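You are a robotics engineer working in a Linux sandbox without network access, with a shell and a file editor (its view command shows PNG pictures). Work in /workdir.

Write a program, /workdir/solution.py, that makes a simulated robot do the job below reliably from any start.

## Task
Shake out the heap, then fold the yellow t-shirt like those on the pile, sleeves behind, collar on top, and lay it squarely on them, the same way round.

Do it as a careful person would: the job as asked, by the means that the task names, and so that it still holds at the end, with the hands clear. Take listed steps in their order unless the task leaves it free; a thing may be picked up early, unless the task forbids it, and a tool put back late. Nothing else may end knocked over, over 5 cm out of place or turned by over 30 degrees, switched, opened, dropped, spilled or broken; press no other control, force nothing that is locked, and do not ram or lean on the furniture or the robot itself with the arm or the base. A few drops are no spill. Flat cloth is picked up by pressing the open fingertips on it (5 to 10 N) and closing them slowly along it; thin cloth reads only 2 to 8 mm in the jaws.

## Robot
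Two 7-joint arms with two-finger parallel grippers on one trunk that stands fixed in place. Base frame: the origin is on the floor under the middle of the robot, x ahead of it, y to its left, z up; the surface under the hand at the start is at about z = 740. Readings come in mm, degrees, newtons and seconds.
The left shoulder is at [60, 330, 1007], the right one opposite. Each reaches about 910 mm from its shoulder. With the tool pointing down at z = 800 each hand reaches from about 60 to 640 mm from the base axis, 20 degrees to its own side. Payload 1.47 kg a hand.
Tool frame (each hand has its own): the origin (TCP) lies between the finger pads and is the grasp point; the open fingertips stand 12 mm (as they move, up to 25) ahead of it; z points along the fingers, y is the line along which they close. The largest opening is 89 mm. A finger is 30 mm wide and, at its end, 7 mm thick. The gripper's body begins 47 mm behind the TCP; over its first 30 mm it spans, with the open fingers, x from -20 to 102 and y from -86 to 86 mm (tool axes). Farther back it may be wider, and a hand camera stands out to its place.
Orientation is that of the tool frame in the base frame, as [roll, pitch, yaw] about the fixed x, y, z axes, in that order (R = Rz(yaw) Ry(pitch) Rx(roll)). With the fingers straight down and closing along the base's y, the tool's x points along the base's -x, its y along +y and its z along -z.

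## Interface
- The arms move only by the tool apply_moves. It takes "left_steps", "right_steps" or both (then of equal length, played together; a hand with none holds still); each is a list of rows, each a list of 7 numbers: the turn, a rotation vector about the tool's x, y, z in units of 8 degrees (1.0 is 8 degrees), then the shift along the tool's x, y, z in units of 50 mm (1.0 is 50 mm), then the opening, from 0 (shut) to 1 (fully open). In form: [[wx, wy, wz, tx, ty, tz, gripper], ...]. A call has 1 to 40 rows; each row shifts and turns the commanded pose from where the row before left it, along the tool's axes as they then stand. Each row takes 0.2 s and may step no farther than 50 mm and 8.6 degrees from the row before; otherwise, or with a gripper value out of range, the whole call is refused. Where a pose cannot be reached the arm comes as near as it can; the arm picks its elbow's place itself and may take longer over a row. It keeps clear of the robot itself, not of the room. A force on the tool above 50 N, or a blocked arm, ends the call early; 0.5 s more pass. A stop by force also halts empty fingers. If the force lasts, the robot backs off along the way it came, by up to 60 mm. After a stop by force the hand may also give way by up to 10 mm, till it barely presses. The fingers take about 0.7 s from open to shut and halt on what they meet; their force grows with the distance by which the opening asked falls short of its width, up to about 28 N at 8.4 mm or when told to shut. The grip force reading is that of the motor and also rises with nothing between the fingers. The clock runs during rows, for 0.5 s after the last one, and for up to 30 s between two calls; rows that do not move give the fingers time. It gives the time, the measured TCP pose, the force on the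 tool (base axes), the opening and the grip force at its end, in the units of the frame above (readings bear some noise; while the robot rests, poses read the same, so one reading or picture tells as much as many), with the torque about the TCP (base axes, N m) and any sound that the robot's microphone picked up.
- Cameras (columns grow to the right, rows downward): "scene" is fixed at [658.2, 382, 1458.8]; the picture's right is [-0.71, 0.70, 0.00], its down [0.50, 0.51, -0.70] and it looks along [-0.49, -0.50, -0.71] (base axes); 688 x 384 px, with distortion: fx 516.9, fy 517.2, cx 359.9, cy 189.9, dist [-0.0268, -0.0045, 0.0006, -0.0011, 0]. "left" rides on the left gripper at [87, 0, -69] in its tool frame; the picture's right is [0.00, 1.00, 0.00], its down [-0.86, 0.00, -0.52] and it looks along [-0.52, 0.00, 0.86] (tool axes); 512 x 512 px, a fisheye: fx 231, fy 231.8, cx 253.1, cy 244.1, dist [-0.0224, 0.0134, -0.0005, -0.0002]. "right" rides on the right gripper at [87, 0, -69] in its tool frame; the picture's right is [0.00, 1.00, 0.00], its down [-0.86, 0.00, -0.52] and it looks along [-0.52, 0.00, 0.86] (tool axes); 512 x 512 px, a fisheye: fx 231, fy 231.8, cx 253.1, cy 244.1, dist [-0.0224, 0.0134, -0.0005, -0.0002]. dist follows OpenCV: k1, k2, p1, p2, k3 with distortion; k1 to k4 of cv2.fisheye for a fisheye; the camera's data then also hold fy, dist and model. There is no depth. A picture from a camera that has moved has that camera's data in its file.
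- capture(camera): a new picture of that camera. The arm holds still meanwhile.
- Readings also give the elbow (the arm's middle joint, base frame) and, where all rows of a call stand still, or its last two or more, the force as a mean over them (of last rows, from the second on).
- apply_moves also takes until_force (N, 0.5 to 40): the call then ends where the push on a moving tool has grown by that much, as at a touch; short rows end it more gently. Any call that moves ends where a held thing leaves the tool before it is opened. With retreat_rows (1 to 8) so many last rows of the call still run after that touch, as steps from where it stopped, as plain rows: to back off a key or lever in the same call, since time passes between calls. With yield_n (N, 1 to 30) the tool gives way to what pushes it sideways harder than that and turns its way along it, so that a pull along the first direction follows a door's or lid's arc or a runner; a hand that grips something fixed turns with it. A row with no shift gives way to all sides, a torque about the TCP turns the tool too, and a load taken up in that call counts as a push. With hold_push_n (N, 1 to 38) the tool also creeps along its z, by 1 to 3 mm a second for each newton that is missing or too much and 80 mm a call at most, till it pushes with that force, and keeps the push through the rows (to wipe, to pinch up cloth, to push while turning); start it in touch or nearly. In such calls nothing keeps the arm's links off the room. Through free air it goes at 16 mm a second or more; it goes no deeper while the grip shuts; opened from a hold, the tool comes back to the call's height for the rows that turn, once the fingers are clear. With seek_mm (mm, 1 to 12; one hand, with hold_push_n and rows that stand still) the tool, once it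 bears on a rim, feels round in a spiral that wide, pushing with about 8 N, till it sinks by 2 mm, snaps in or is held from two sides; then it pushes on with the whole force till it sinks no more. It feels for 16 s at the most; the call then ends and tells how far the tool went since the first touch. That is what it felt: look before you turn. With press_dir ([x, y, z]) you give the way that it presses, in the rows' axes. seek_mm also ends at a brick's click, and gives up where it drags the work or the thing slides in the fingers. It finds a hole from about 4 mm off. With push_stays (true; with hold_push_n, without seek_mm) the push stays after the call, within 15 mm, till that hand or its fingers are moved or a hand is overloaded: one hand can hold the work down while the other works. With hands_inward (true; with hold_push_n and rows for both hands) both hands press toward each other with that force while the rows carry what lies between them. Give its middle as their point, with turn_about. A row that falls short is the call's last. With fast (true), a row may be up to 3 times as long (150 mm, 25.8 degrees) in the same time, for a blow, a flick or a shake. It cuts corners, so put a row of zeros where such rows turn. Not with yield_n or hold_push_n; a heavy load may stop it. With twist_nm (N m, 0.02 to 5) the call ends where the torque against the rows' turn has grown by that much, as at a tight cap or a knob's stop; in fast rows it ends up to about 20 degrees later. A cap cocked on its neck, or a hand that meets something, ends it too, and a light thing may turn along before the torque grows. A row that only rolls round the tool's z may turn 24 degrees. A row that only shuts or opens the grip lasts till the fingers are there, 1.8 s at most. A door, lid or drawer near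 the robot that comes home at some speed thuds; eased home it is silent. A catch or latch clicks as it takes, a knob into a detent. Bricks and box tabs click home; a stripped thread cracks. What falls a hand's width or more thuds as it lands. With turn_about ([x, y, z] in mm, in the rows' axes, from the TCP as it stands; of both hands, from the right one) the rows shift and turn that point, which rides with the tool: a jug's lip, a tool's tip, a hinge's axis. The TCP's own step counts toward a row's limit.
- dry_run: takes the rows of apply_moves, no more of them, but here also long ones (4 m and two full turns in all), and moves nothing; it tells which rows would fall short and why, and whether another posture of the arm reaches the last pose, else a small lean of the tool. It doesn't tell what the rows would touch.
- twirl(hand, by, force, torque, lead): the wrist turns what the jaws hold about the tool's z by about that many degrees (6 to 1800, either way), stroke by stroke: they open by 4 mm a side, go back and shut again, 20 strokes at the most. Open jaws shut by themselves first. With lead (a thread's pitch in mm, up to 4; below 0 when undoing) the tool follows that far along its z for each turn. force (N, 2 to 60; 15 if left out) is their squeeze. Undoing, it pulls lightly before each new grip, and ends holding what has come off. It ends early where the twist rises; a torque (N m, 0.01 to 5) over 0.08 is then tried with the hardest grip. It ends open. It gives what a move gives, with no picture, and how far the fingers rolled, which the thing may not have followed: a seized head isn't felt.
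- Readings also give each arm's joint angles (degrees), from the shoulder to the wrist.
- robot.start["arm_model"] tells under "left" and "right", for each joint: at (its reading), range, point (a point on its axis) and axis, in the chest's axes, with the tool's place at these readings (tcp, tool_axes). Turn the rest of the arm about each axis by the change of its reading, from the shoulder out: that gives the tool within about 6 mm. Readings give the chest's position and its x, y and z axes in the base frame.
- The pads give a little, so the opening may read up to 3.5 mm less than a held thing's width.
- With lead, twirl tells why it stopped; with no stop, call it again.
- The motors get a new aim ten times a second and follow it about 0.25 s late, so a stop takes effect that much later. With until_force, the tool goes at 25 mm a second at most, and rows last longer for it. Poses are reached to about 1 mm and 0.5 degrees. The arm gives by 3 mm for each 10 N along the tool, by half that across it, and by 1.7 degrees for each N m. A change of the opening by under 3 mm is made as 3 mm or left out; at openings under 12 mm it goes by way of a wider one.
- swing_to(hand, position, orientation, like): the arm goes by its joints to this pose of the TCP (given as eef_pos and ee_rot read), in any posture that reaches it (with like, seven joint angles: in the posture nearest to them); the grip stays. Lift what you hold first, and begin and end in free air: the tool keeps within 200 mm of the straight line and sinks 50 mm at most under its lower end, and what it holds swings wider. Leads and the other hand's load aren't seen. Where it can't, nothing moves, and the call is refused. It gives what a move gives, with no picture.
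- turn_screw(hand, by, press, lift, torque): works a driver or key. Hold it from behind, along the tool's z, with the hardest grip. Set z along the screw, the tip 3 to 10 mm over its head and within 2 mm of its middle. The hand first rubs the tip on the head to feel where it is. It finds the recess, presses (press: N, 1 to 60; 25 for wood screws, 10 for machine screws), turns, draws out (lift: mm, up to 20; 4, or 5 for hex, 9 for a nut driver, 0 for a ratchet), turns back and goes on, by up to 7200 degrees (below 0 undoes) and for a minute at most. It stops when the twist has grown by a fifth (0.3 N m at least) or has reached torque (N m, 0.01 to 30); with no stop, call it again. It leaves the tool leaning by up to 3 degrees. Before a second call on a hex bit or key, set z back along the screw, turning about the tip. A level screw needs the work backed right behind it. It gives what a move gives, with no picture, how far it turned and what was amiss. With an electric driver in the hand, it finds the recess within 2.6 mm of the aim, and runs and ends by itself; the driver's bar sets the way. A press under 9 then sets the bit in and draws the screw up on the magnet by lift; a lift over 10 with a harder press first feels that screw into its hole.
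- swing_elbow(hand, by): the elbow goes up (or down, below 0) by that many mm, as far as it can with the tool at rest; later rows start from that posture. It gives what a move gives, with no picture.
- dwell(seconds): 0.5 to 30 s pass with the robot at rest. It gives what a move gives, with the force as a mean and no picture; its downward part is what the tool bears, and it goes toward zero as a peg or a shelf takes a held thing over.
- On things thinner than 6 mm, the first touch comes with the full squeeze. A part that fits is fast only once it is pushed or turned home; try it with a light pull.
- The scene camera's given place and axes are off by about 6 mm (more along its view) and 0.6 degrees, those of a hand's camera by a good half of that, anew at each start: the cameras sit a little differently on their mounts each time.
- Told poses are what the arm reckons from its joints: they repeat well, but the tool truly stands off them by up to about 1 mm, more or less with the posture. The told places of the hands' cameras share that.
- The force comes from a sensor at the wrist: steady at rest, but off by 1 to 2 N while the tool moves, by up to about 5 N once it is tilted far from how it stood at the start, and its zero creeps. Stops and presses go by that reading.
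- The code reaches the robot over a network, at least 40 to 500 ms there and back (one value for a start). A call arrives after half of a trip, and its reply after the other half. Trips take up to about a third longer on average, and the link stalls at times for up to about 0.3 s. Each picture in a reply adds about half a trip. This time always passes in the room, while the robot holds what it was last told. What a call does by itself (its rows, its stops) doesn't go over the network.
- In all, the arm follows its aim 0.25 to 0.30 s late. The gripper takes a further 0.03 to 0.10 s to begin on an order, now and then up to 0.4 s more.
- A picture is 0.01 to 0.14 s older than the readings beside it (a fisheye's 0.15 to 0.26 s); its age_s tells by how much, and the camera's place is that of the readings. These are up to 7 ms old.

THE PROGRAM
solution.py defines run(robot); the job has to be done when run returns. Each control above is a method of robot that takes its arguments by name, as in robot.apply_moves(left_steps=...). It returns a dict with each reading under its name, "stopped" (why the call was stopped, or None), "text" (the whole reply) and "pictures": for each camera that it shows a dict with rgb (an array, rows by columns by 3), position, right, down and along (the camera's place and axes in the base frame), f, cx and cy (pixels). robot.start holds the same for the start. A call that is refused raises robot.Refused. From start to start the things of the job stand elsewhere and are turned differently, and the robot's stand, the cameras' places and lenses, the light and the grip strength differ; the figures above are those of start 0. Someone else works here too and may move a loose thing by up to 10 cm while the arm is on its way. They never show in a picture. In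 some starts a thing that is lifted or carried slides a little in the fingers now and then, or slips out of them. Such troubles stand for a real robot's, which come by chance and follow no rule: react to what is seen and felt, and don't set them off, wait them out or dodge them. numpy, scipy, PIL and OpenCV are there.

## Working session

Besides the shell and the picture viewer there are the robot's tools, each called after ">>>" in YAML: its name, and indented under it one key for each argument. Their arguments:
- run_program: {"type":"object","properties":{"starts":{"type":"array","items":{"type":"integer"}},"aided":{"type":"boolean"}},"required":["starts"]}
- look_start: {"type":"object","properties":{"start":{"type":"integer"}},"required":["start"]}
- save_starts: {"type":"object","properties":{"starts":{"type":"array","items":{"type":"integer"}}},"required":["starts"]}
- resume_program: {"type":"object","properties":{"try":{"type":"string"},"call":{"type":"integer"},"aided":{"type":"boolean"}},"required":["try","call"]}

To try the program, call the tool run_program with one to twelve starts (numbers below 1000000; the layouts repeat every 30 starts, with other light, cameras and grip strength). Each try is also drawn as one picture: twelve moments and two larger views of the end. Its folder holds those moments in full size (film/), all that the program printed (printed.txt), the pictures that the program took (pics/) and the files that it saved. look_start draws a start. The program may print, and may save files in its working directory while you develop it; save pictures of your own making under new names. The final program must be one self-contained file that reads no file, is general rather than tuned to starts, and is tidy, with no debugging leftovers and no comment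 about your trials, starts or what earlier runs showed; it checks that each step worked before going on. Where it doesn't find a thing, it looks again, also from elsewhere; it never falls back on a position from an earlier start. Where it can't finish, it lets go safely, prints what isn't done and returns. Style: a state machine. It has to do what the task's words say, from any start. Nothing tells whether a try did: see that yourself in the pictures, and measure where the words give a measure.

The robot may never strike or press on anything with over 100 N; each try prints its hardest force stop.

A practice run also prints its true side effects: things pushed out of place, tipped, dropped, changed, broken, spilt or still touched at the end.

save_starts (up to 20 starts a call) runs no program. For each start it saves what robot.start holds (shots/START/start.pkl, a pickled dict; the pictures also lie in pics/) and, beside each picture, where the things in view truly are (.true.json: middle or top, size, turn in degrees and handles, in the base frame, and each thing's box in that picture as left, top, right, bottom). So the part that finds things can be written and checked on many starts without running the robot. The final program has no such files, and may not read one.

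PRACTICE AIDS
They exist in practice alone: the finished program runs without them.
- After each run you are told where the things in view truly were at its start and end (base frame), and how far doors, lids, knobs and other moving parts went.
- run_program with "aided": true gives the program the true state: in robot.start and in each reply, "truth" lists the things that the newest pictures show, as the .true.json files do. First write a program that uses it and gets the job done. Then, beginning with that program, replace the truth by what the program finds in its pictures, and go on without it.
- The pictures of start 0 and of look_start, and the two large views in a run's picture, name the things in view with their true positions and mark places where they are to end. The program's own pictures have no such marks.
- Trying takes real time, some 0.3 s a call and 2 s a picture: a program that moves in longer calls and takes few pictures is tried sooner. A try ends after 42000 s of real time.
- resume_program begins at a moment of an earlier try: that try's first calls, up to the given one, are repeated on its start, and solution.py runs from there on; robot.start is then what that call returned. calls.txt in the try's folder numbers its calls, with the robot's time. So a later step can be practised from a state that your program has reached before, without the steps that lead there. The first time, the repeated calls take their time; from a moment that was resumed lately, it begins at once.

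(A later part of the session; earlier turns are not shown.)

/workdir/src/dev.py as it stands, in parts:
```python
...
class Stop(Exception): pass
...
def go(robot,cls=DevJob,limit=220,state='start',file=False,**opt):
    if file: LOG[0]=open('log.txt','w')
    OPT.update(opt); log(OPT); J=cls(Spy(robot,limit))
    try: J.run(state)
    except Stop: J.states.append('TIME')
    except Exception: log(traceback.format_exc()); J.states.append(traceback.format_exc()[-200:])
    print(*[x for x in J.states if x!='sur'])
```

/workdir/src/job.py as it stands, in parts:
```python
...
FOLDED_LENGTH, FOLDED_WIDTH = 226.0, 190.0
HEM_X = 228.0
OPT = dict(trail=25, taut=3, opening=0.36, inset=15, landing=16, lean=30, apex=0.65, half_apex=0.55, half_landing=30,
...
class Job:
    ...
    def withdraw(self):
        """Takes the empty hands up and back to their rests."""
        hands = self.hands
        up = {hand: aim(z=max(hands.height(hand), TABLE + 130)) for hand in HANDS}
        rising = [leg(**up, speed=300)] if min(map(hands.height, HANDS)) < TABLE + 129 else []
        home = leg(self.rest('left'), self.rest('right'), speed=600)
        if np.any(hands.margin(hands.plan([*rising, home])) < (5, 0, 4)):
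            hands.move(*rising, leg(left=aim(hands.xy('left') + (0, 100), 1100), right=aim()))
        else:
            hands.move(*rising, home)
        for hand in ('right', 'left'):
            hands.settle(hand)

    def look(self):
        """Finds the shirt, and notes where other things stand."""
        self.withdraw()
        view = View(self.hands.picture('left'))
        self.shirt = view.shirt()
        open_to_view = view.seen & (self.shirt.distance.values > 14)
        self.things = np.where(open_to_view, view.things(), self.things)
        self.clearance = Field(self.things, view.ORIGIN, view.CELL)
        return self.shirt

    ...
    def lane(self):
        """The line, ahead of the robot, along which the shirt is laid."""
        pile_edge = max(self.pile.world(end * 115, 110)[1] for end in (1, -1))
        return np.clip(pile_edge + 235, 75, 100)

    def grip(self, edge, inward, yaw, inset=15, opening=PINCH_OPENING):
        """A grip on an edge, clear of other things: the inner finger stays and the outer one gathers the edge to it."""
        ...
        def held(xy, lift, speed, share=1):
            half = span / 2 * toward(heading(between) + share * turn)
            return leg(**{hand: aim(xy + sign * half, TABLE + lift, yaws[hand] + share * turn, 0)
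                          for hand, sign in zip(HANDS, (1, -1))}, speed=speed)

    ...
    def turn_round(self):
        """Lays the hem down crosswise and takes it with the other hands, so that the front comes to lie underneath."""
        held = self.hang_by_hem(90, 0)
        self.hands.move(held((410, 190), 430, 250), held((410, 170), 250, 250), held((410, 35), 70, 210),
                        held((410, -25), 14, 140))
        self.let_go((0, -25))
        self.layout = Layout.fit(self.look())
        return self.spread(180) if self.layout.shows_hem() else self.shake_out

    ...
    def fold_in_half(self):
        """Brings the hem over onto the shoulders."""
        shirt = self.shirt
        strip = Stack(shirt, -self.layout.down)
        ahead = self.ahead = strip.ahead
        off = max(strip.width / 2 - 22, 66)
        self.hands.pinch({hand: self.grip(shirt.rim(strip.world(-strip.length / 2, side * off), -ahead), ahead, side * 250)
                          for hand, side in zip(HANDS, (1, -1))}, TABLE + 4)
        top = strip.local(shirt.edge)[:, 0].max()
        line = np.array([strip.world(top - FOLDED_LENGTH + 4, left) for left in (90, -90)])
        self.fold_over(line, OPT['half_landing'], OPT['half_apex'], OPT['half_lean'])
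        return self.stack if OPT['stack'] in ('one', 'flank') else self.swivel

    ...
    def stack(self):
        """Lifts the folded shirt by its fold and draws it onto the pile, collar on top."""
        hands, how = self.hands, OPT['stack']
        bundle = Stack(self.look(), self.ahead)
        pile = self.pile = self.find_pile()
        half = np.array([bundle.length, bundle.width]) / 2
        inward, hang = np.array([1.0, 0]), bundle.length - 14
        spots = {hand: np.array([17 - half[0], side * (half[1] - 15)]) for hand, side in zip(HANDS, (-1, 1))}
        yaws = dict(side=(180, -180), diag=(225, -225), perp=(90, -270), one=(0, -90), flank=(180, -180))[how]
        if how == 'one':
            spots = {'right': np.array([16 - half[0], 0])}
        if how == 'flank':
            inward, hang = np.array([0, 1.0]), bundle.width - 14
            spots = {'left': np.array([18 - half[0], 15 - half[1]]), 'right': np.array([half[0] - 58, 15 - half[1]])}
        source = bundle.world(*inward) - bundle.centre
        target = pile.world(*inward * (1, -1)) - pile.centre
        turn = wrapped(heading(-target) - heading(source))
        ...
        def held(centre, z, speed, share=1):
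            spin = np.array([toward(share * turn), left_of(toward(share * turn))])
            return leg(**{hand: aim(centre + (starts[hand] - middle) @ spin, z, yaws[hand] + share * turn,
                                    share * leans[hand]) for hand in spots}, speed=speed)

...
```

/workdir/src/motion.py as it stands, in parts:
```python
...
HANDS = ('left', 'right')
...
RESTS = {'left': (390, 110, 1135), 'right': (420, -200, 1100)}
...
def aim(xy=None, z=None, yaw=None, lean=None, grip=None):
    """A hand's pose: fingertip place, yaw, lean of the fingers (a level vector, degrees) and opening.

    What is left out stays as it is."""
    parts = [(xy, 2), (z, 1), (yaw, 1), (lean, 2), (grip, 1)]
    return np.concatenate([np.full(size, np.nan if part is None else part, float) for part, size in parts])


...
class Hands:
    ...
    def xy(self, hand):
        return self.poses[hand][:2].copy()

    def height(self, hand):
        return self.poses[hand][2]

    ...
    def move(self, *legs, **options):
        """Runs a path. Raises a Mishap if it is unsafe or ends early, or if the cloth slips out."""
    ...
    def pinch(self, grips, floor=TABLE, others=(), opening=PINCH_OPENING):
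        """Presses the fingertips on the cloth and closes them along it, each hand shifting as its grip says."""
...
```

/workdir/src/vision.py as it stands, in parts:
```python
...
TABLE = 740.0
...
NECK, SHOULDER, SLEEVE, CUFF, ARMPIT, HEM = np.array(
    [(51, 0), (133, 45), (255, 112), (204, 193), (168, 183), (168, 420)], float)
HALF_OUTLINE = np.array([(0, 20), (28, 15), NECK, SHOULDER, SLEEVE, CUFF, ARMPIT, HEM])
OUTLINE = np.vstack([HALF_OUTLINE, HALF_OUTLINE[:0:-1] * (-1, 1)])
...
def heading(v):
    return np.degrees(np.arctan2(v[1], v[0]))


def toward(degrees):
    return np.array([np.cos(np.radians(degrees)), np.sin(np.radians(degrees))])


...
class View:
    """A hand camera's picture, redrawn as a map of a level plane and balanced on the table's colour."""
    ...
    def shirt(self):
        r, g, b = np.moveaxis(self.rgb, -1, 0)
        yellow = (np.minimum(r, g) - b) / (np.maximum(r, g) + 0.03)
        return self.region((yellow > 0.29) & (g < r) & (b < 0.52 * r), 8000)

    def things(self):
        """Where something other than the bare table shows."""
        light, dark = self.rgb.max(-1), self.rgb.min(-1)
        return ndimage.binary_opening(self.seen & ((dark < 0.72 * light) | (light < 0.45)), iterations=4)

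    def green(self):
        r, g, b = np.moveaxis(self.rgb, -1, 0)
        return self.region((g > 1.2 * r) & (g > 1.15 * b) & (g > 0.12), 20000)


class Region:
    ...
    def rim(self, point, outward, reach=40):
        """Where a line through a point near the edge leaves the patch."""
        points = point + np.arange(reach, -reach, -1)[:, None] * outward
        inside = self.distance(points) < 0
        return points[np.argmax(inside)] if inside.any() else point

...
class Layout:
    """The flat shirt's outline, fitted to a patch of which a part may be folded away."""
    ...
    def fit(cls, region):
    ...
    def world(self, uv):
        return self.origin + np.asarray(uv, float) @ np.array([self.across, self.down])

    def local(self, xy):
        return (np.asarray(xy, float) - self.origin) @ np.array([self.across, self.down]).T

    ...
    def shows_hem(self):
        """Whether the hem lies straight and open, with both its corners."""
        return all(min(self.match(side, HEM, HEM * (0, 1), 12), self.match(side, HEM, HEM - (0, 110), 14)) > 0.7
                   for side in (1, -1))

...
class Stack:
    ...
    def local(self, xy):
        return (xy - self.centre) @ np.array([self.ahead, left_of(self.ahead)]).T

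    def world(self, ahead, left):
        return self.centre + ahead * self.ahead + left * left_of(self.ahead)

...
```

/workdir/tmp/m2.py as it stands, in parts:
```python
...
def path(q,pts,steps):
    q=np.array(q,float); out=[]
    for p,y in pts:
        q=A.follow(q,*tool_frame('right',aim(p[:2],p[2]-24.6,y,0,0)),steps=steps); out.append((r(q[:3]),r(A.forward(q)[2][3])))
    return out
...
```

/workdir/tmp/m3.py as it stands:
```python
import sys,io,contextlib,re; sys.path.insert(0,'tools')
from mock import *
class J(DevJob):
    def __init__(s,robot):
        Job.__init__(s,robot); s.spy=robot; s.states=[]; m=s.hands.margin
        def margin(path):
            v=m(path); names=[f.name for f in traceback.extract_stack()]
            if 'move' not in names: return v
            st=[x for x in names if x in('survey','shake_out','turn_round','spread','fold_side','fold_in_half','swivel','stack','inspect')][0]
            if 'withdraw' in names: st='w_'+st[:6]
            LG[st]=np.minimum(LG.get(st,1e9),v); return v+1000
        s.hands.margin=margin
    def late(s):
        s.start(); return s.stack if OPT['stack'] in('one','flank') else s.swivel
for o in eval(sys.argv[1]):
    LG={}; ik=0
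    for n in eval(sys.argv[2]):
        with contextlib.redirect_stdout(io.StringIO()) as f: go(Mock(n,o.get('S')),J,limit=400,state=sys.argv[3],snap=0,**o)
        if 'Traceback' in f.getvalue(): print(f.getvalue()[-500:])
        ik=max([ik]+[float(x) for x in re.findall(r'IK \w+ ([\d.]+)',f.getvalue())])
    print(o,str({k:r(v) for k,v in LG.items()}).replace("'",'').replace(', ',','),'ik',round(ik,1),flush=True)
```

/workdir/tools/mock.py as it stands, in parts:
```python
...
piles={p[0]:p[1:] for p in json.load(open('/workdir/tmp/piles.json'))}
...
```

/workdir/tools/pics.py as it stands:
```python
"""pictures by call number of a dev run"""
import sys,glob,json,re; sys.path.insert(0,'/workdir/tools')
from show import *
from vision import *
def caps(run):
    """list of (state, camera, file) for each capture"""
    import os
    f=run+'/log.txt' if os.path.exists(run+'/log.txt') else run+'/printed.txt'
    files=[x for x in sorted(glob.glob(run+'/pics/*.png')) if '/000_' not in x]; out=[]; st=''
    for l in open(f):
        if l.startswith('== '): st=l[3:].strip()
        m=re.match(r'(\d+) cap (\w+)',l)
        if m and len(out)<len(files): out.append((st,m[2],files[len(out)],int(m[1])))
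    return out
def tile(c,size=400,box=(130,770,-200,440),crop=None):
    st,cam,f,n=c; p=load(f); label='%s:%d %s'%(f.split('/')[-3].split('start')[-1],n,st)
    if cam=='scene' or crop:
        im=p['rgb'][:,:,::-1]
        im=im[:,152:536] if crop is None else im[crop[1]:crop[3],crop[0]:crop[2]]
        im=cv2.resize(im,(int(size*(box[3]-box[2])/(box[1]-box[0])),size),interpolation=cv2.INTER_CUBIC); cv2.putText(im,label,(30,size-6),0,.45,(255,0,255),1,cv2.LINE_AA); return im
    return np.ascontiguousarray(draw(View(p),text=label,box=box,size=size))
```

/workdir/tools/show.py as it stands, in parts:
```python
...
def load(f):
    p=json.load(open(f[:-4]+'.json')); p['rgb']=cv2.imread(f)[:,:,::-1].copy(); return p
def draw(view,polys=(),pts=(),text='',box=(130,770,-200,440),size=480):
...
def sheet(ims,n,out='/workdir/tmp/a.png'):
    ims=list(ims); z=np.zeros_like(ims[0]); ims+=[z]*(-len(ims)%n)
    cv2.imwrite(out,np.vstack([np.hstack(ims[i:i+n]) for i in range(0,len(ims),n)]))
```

```bash
cd /workdir && python - <<'E'
s=open('src/job.py').read()
s=s.replace('''        self.hands.move(held((410, 190), 430, 250), held((410, 170), 250, 250), held((410, 35), 70, 210),
                        held((410, -25), 14, 140))''','''        end = self.lane() - 130
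        self.hands.move(held((420, end + 185), 430, 250), held((415, end + 175), 230, 250), held((410, end + 55), 70, 210),
                        held((410, end), 14, 140))''')
s=s.replace("up = {hand: aim(z=max(hands.height(hand), TABLE + 130)) for hand in HANDS}","up = {hand: aim(hands.xy(hand) + 0.12 * (RESTS[hand][:2] - hands.xy(hand)), max(hands.height(hand), TABLE + 130))\n              for hand in HANDS}")
open('src/job.py','w').write(s)
E
python tmp/m3.py "[dict(S=1,stack='side',lean=30),dict(S=0,lean=0)]" "(2,13,25,27)" start; python tmp/m3.py "[dict(stack=k) for k in('side','diag','perp','one','flank')]" "(2,10,13,18,21,25,27)" late;  python tmp/m3.py "[dict(stack=k) for k in('perp','flank')]" "(3,4,5,6,7,9,11,12,13,14,20,23,24,26,27)" late
```

```text
{'S': 1, 'stack': 'side', 'lean': 30} {w_survey: [65,40,18],shake_out: [67,92,15],spread: [71,93,7],turn_round: [5,68,7],w_turn_r: [70,99,25],fold_side: [66,99,14],w_fold_s: [18,-11,12],fold_in_half: [27,103,8],w_swivel: [60,272,42],swivel: [185,98,44],w_stack: [183,98,45],stack: [18,1,10],w_inspec: [23,16,20]} ik 1.0
{'S': 0, 'lean': 0} {w_survey: [65,60,18],shake_out: [67,92,15],spread: [71,93,7],fold_side: [66,99,21],w_fold_s: [32,88,24],fold_in_half: [27,91,3],w_swivel: [60,78,36],swivel: [185,98,44],w_stack: [183,98,45],stack: [18,1,10],w_inspec: [23,16,20]} ik 5.0
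{'stack': 'side'} {w_swivel: [194,98,72],swivel: [185,98,44],w_stack: [183,98,45],stack: [18,1,10],w_inspec: [23,16,19]} ik 0
{'stack': 'diag'} {w_swivel: [194,98,72],swivel: [185,98,44],w_stack: [183,98,45],stack: [22,-21,10],w_inspec: [27,-8,18]} ik 0
{'stack': 'perp'} {w_swivel: [194,98,72],swivel: [185,98,44],w_stack: [183,98,45],stack: [10,-50,10],w_inspec: [25,-37,19]} ik 0
{'stack': 'one'} {w_stack: [194,98,72],stack: [212,31,10],w_inspec: [194,42,20]} ik 0
{'stack': 'flank'} {w_stack: [194,98,72],stack: [-71,37,28],w_inspec: [-72,99,31]} ik 0
{'stack': 'perp'} {w_swivel: [194,98,72],swivel: [185,98,44],w_stack: [183,98,45],stack: [10,-20,11],w_inspec: [25,22,22]} ik 0
{'stack': 'flank'} {w_stack: [194,98,72],stack: [-72,72,28],w_inspec: [-42,96,31]} ik 0
```

```bash
cd /workdir && python - <<'E'
import sys; sys.path.insert(0,'tools')
from pics import *
import glob
ims=[];k=0
for run in sorted(glob.glob('runs/009*')+glob.glob('runs/010*')):
    C=[c for c in caps(run) if c[1]=='left' and c[0]=='survey']
    for i,c in enumerate(C):
        V=View(load(c[2])); S=V.shirt(); L=Layout.fit(S); k+=1
        th=V.things()&(S.distance.values>14)
        bad=(th&(V.xy[...,0]>200)&(V.xy[...,0]<545)&(V.xy[...,1]>-80)&(V.xy[...,1]<330)).sum()
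        if bad: print(run,c[3],'false things',bad)
        if L.shows_hem():
            V.rgb[th]*=(1,.3,1)
            ims.append(np.ascontiguousarray(draw(V,polys=[(L.world(OUTLINE),(255,0,0))],text='%s:%d %d'%(run[5:].replace('_start','/'),c[3],L.score),size=240)))
print(k,len(ims)); sheet(ims,8)
E
```

```text
runs/010_start12 33 false things 121
runs/010_start12 50 false things 60
runs/010_start12 66 false things 93
runs/010_start12 83 false things 58
runs/010_start12 88 false things 55
runs/010_start13 91 false things 57
runs/010_start19 74 false things 5
139 3
```

View /workdir/tmp/a.png

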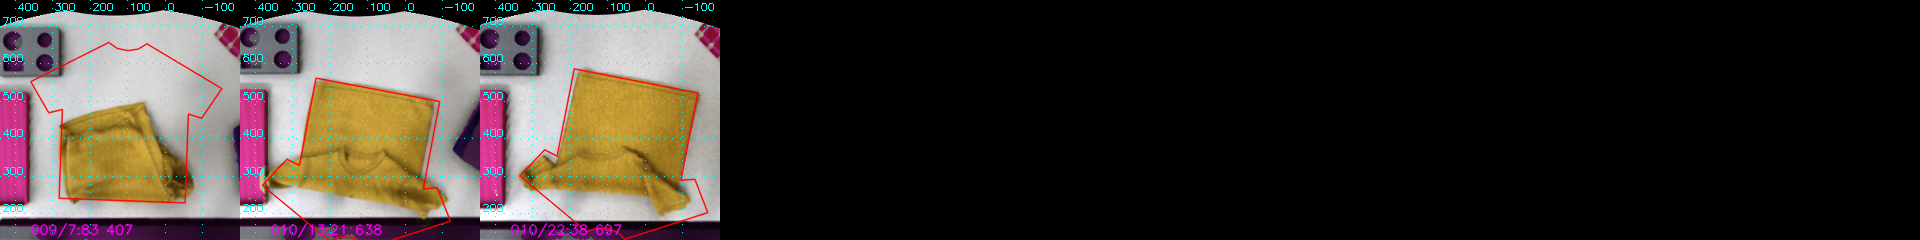

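```bash
cd /workdir && python - <<'E'
import sys; sys.path.insert(0,'tools')
from pics import *
def get(n,k,b='010'): return [c for c in caps(f'runs/{b}_start{n}') if c[3]==k][0]
for a in ((13,21),(13,38),(15,21),(16,21),(16,38),(20,22),(20,38),(21,21),(22,38)):
    c=get(*a); V=View(load(c[2])); S=V.shirt(); L=Layout.fit(S); uv=L.local(S.edge)
    w=[]
    for v in (400,360,320,280):
        u=uv[np.abs(uv[:,1]-v)<6,0]; w.append(round(u.max()-u.min()) if len(u) else 0)
    lines=open(f'runs/010_start{a[0]}/log.txt').read().split('\n'); i=[j for j,l in enumerate(lines) if l.startswith(f'{a[1]} cap')][0]
    T=eval(lines[i+1].split('T ')[1].split(']]')[0]+']]'); 
    cad=V.rgb[(np.abs(V.xy[...,0]-580)<8)&(np.abs(V.xy[...,1]-350)<50)]
    print(a,round(L.score),np.round(L.pose),w,'truth hem',round(np.linalg.norm(np.subtract(T[0],T[1]))),np.round(L.local(np.array(T)[:2,:2])).tolist(),'caddy',np.round(np.percentile(cad.max(1),[30,70,90]),2),'table min',np.round(np.percentile(V.rgb[(S.distance.values>14)&(V.xy[...,0]>200)&(V.xy[...,0]<545)&(V.xy[...,1]>-80)&(V.xy[...,1]<330)].max(1),[0.5,5]),2))
E
```

```text
(13, 21) 638 [119. 152. 259.] [318, 324, 326, 324] truth hem 309 [[-159.0, 402.0], [150.0, 405.0]] caddy [0.54 0.6  0.62] table min [0.82 0.89]
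(13, 38) 651 [128. 155. 265.] [320, 321, 322, 324] truth hem 304 [[-146.0, 408.0], [157.0, 407.0]] caddy [0.55 0.61 0.62] table min [0.8  0.84]
(15, 21) 666 [127. 117. 263.] [319, 321, 323, 322] truth hem 315 [[-165.0, 410.0], [150.0, 414.0]] caddy [0.52 0.57 0.59] table min [0.87 0.97]
(16, 21) 651 [120. 121. 261.] [315, 319, 319, 317] truth hem 305 [[-159.0, 414.0], [146.0, 420.0]] caddy [0.37 0.59 0.61] table min [0.84 0.91]
(16, 38) 519 [100. 128. 268.] [312, 314, 316, 318] truth hem 308 [[-139.0, 411.0], [169.0, 422.0]] caddy [0.36 0.59 0.61] table min [0.74 0.83]
(20, 22) 645 [122.  93. 256.] [316, 315, 315, 313] truth hem 325 [[159.0, 423.0], [-166.0, 421.0]] caddy [0.49 0.59 0.61] table min [0.88 0.95]
(20, 38) 604 [130. 114. 260.] [307, 314, 314, 312] truth hem 298 [[181.0, 422.0], [-116.0, 416.0]] caddy [0.5  0.6  0.62] table min [0.88 0.96]
(21, 21) 662 [129. 109. 263.] [315, 320, 324, 322] truth hem 312 [[-165.0, 405.0], [147.0, 410.0]] caddy [0.54 0.61 0.63] table min [0.83 0.9 ]
(22, 38) 698 [143. 106. 259.] [329, 327, 326, 325] truth hem 321 [[173.0, 413.0], [-148.0, 415.0]] caddy [0.55 0.58 0.6 ] table min [0.85 0.94]
```

```bash
cd /workdir && sed -i 's/(168, 183), (168, 420)\]/(164, 183), (161, 420)]/; s/(light < 0.45)/(light < 0.66)/' src/vision.py && sed -i 's/^HEM_X = 228.0/HEM_X = 233.0/; s/flank=(180, -180))/flank=(5, -175))/' src/job.py && python - <<'E'
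import sys; sys.path.insert(0,'tools')
from pics import *
import glob
ims=[];k=0
for run in sorted(glob.glob('runs/009*')+glob.glob('runs/010*')):
    C=[c for c in caps(run) if c[1]=='left' and c[0]=='survey']
    for i,c in enumerate(C):
        V=View(load(c[2])); S=V.shirt(); L=Layout.fit(S); k+=1
        th=V.things()&(S.distance.values>14)
        bad=(th&(V.xy[...,0]>200)&(V.xy[...,0]<545)&(V.xy[...,1]>-80)&(V.xy[...,1]<330)).sum()
        if bad: print(run,c[3],'false things',bad)
        if L.shows_hem():
            V.rgb[th]*=(1,.3,1)
            ims.append(np.ascontiguousarray(draw(V,polys=[(L.world(OUTLINE),(255,0,0))],text='%s:%d %d'%(run[5:].replace('_start','/'),c[3],L.score),size=240)))
print(k,len(ims)); sheet(ims,8)
E
python tmp/m3.py "[dict(S=0,lean=0)]" "(2,13,25,27)" start;  python tmp/m3.py "[dict(stack=k) for k in('flank',)]" "(3,4,5,6,7,9,11,12,13,14,20,23,24,26,27)" late; python tools/mock.py 13 "lax=(18,8,15),snap=0,limit=400,lean=0" | grep -E -B1 -A1 "IK|MARGIN" | cut -c1-200
```

```text
runs/009_start0 5 false things 104
runs/009_start0 40 false things 13
runs/009_start1 5 false things 22
runs/009_start1 82 false things 2
runs/009_start10 5 false things 18
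runs/009_start11 5 false things 30
runs/009_start3 5 false things 36
runs/009_start3 46 false things 2
runs/009_start4 5 false things 38
runs/009_start4 55 false things 140
runs/009_start4 73 false things 1
runs/009_start5 5 false things 14
runs/009_start5 78 false things 10
runs/009_start6 5 false things 39
runs/009_start6 39 false things 2
runs/009_start7 5 false things 21
runs/009_start7 22 false things 12
runs/009_start8 5 false things 3
runs/009_start9 5 false things 55
runs/009_start9 22 false things 33
runs/010_start12 5 false things 131
runs/010_start12 33 false things 326
runs/010_start12 50 false things 171
runs/010_start12 66 false things 161
runs/010_start12 83 false things 165
runs/010_start12 88 false things 187
runs/010_start13 5 false things 18
runs/010_start13 75 false things 4
runs/010_start13 91 false things 94
runs/010_start14 5 false things 112
runs/010_start15 37 false things 1
runs/010_start16 5 false things 10
runs/010_start16 38 false things 3
runs/010_start17 5 false things 21
runs/010_start18 5 false things 37
runs/010_start19 5 false things 41
runs/010_start19 41 false things 46
runs/010_start19 58 false things 129
runs/010_start19 74 false things 374
runs/010_start20 5 false things 4
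runs/010_start21 5 false things 29
runs/010_start21 37 false things 8
runs/010_start21 42 false things 3
runs/010_start21 46 false things 11
runs/010_start22 5 false things 6
runs/010_start22 22 false things 48
runs/010_start23 5 false things 151
139 16
{'S': 0, 'lean': 0} {w_survey: [67,62,18],shake_out: [57,92,15],spread: [71,93,7],fold_side: [67,99,23],w_fold_s: [28,88,25],fold_in_half: [28,91,1],w_swivel: [60,71,35],swivel: [185,98,44],w_stack: [183,98,45],stack: [18,1,10],w_inspec: [23,16,20]} ik 4.3
{'stack': 'flank'} {w_stack: [194,98,72],stack: [-71,72,28],w_inspec: [-41,91,26]} ik 0
== fold_in_half
   MARGIN [28, 103, 1]   (6, 'right', [3, 18, 57, 142, -29, 32, 174])
35 ap6 t=71.0 l[248,173,775] F[0] g32.0|r[248,27,775] F[0] g32.0 m[28,103,1]  
   MARGIN [47, 133, 1]   (1, 'right', [3, 18, 57, 142, -29, 32, 174])
36 ap8 t=73.4 l[262,173,771] F[0] g3.5|r[262,27,771] F[0] g3.5 m[47,133,1]  
```

View /workdir/tmp/a.png

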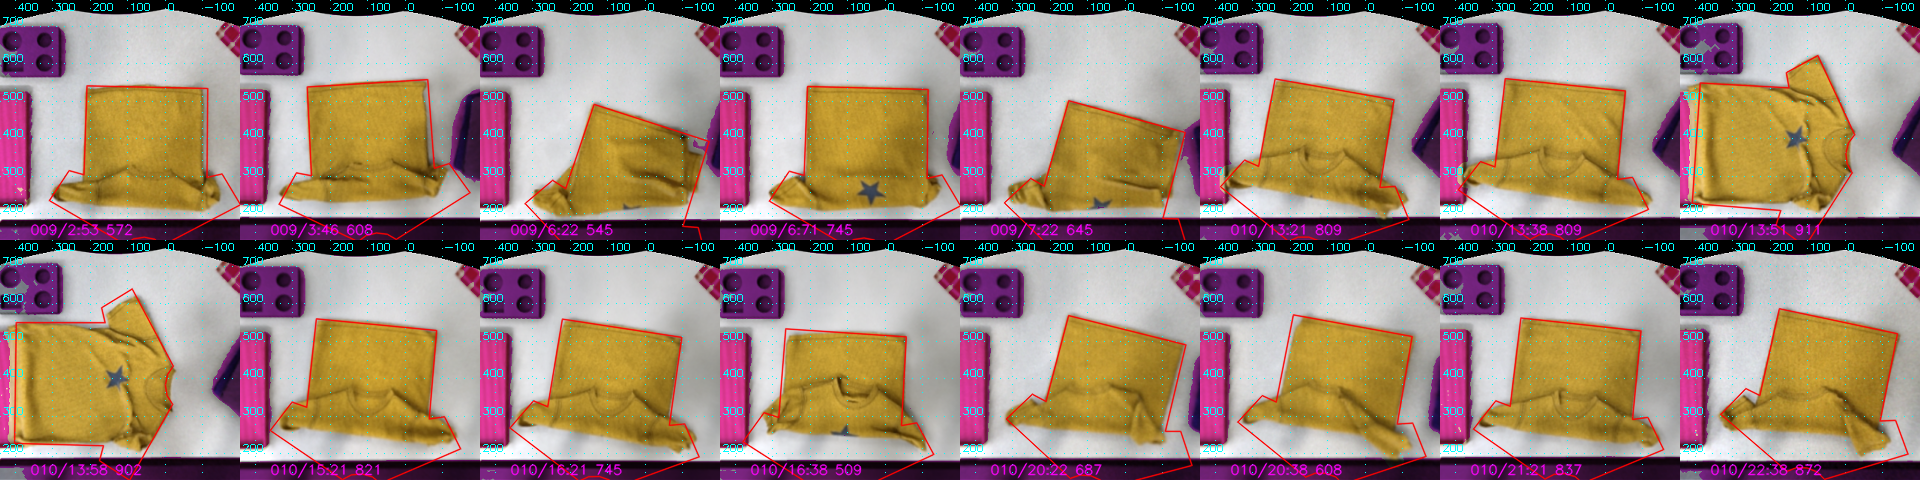

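```bash
cd /workdir && python - <<'E'
s=open('src/vision.py').read()
old=s[s.index("    def things(self):"):s.index("    def green(self):")]
new='''    def things(self, within):
        """Where something other than the bare table shows, in a part of the view."""
        light, dark = self.rgb.max(-1), self.rgb.min(-1)
        labels = ndimage.label(ndimage.binary_opening(within & ((dark < 0.72 * light) | (light < 0.66)), iterations=4))[0]
        return (labels > 0) & (np.bincount(labels.ravel())[labels] * self.CELL ** 2 > 3000)

'''
open('src/vision.py','w').write(s.replace(old,new))
s=open('src/job.py').read()
s=s.replace("view.things(), self.things)","view.things(open_to_view), self.things)")
old=s[s.index("        self.hands.pinch({hand: self.grip(shirt.rim(strip.world"):s.index("        top = strip.local")]
new='''        self.hands.pinch({hand: self.grip(shirt.rim(strip.world(-strip.length / 2, side * (off + 7)), -ahead),
                                          toward(heading(ahead) - 25 * side), side * 250, 17)
                          for hand, side in zip(HANDS, (1, -1))}, TABLE + 4)
'''
s=s.replace(old,new)
open('src/job.py','w').write(s)
E
python tmp/m3.py "[dict(S=0,lean=0),dict(S=1,lean=30,half_lean=15)]" "(2,13,25,27)" start
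python - <<'E'
import sys; sys.path.insert(0,'tools')
from pics import *
import glob,json
P={p[0]:p[1:] for p in json.load(open('tmp/piles.json'))}
o={}
for n in range(30):
    f=glob.glob(f'shots/{n}/pics/*left.true.json')[0]; T=json.load(open(f)); T=T if isinstance(T,list) else T['things']
    y=[t for t in T if t['name'].startswith('yellow')][0]
    o.setdefault(tuple(np.round(y['middle'][:2])),[]).append((n,round(P[n][1]),round(P[n][2])))
for k,v in o.items(): print(k,v)
for run in sorted(glob.glob('runs/009*')+glob.glob('runs/010*')):
    for c in [c for c in caps(run) if c[1]=='left' and c[0]=='survey'][:3]:
        V=View(load(c[2])); S=V.shirt(); th=V.things(V.seen&(S.distance.values>14))
        bad=(th&(V.xy[...,0]>200)&(V.xy[...,0]<545)&(V.xy[...,1]>-80)&(V.xy[...,1]<330)).sum()
        if bad: print(run,c[3],'false things',bad)
E
```

```text
{'S': 0, 'lean': 0} {w_survey: [67,62,18],shake_out: [67,92,15],spread: [71,93,7],fold_side: [67,99,23],w_fold_s: [28,88,25],fold_in_half: [29,89,8],w_swivel: [48,77,61],swivel: [185,98,44],w_stack: [183,98,45],stack: [18,1,10],w_inspec: [23,16,20]} ik 0
{'S': 1, 'lean': 30, 'half_lean': 15} {w_survey: [67,41,18],shake_out: [67,92,15],spread: [71,93,7],turn_round: [4,72,8],w_turn_r: [66,100,26],fold_side: [69,99,15],w_fold_s: [22,-2,12],fold_in_half: [29,97,8],w_swivel: [54,75,57],swivel: [185,98,44],w_stack: [183,98,45],stack: [18,1,10],w_inspec: [23,16,20]} ik 0Traceback (most recent call last):
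  File "<stdin>", line 9, in <module>
KeyError: 'middle'
```

```bash
cd /workdir && python - <<'E'
import sys; sys.path.insert(0,'tools')
from pics import *
import glob,json
P={p[0]:p[1:] for p in json.load(open('tmp/piles.json'))}
o={}
for n in range(30):
    f=glob.glob(f'shots/{n}/pics/*left.true.json')[0]; T=json.load(open(f)); T=T if isinstance(T,list) else T['things']
    y=[t for t in T if t['name'].startswith('yellow')][0]
    if n==0: print(y)
    o.setdefault(tuple(np.round(np.array(y['neck'][:2])/20).tolist()),[]).append((n,round(P[n][1]),round(P[n][2])))
for k,v in o.items(): print(k,v)
for run in sorted(glob.glob('runs/009*')+glob.glob('runs/010*')):
    for c in [c for c in caps(run) if c[1]=='left' and c[0]=='survey'][:3]:
        V=View(load(c[2])); S=V.shirt(); th=V.things(V.seen&(S.distance.values>14))
        bad=(th&(V.xy[...,0]>200)&(V.xy[...,0]<545)&(V.xy[...,1]>-80)&(V.xy[...,1]<330)).sum()
        if bad: print(run,c[3],'false things',bad)
E
```

```text
{'name': 'yellow t-shirt', 'centre': [390.0, 58.0, 772.0], 'corners': [[291.0, 102.0, 742.0], [461.0, -41.0, 744.0], [491.0, 7.0, 744.0], [342.0, 175.0, 748.0]], 'top_z': 851.0, 'own_corners': [[469.0, 63.0, 741.0], [397.0, 54.0, 741.0], [341.0, 156.0, 741.0], [445.0, -19.0, 741.0]], 'lies_open': 0.21, 'neck': [306.0, 80.0, 745.0], 'box': [105, 118, 211, 222]}
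(15.0, 4.0) [(0, -350, 12), (2, -393, 6), (4, -230, 19), (9, -245, 13), (10, -394, -3), (13, -242, -30), (14, -296, -12), (15, -346, 9), (16, -367, 9), (17, -333, 21), (21, -358, 22), (26, -285, -22), (28, -247, 5), (29, -318, 17)]
(24.0, 3.0) [(1, -307, -6), (3, -233, -9), (5, -243, -16), (6, -277, -12), (7, -279, 8), (8, -363, -9), (11, -305, 5), (12, -237, -14), (18, -386, 1), (19, -354, -17), (20, -287, -8), (22, -344, 23), (23, -230, 4), (24, -311, -18), (25, -301, 32), (27, -223, -11)]
runs/010_start12 33 false things 306
```

```bash
cd /workdir && cat > solution.py <<'E'
import sys; sys.path.insert(0,'/workdir/src')
from dev import *
S=[(.36,15,16,30,.65),(.25,10,16,30,.65),(.36,15,35,30,.8),(.25,10,35,0,.8),(.36,15,16,0,.5),(.25,10,22,15,.8)]
H=[(.55,30,0),(.75,30,0),(.55,45,0),(.75,22,15)]
V={31:(25,0,0,'side',5,8),33:(50,1,1,'diag',5,8),36:(10,2,2,'one',5,8),37:(25,3,3,'side',3,16),38:(50,4,1,'side',7,8),41:(10,5,0,'diag',3,16),
   48:(25,1,3,'one',5,16),55:(50,0,2,'side',5,4),32:(25,2,0,'side',5,8),34:(50,5,1,'one',5,8),44:(10,3,3,'diag',5,8),47:(25,4,2,'side',3,8)}
class J(DevJob):
    def shake_out(s):
        if s.shakes>=3: raise Stop()
        return super().shake_out()
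def run(robot):
    n=int(os.getcwd().split('start')[-1]); tr,s,h,st,pr,top=V[n]; o,i,l,le,ap=S[s]; ha,hl,hle=H[h]
    go(robot,J,limit=230,trail=tr,opening=o,inset=i,landing=l,lean=le,apex=ap,half_apex=ha,half_landing=hl,half_lean=hle,stack=st,press=pr,top=top,lax=(18,8,15),file=True)
E
cp -r src old/src_b013
```

```text
(no output)
```

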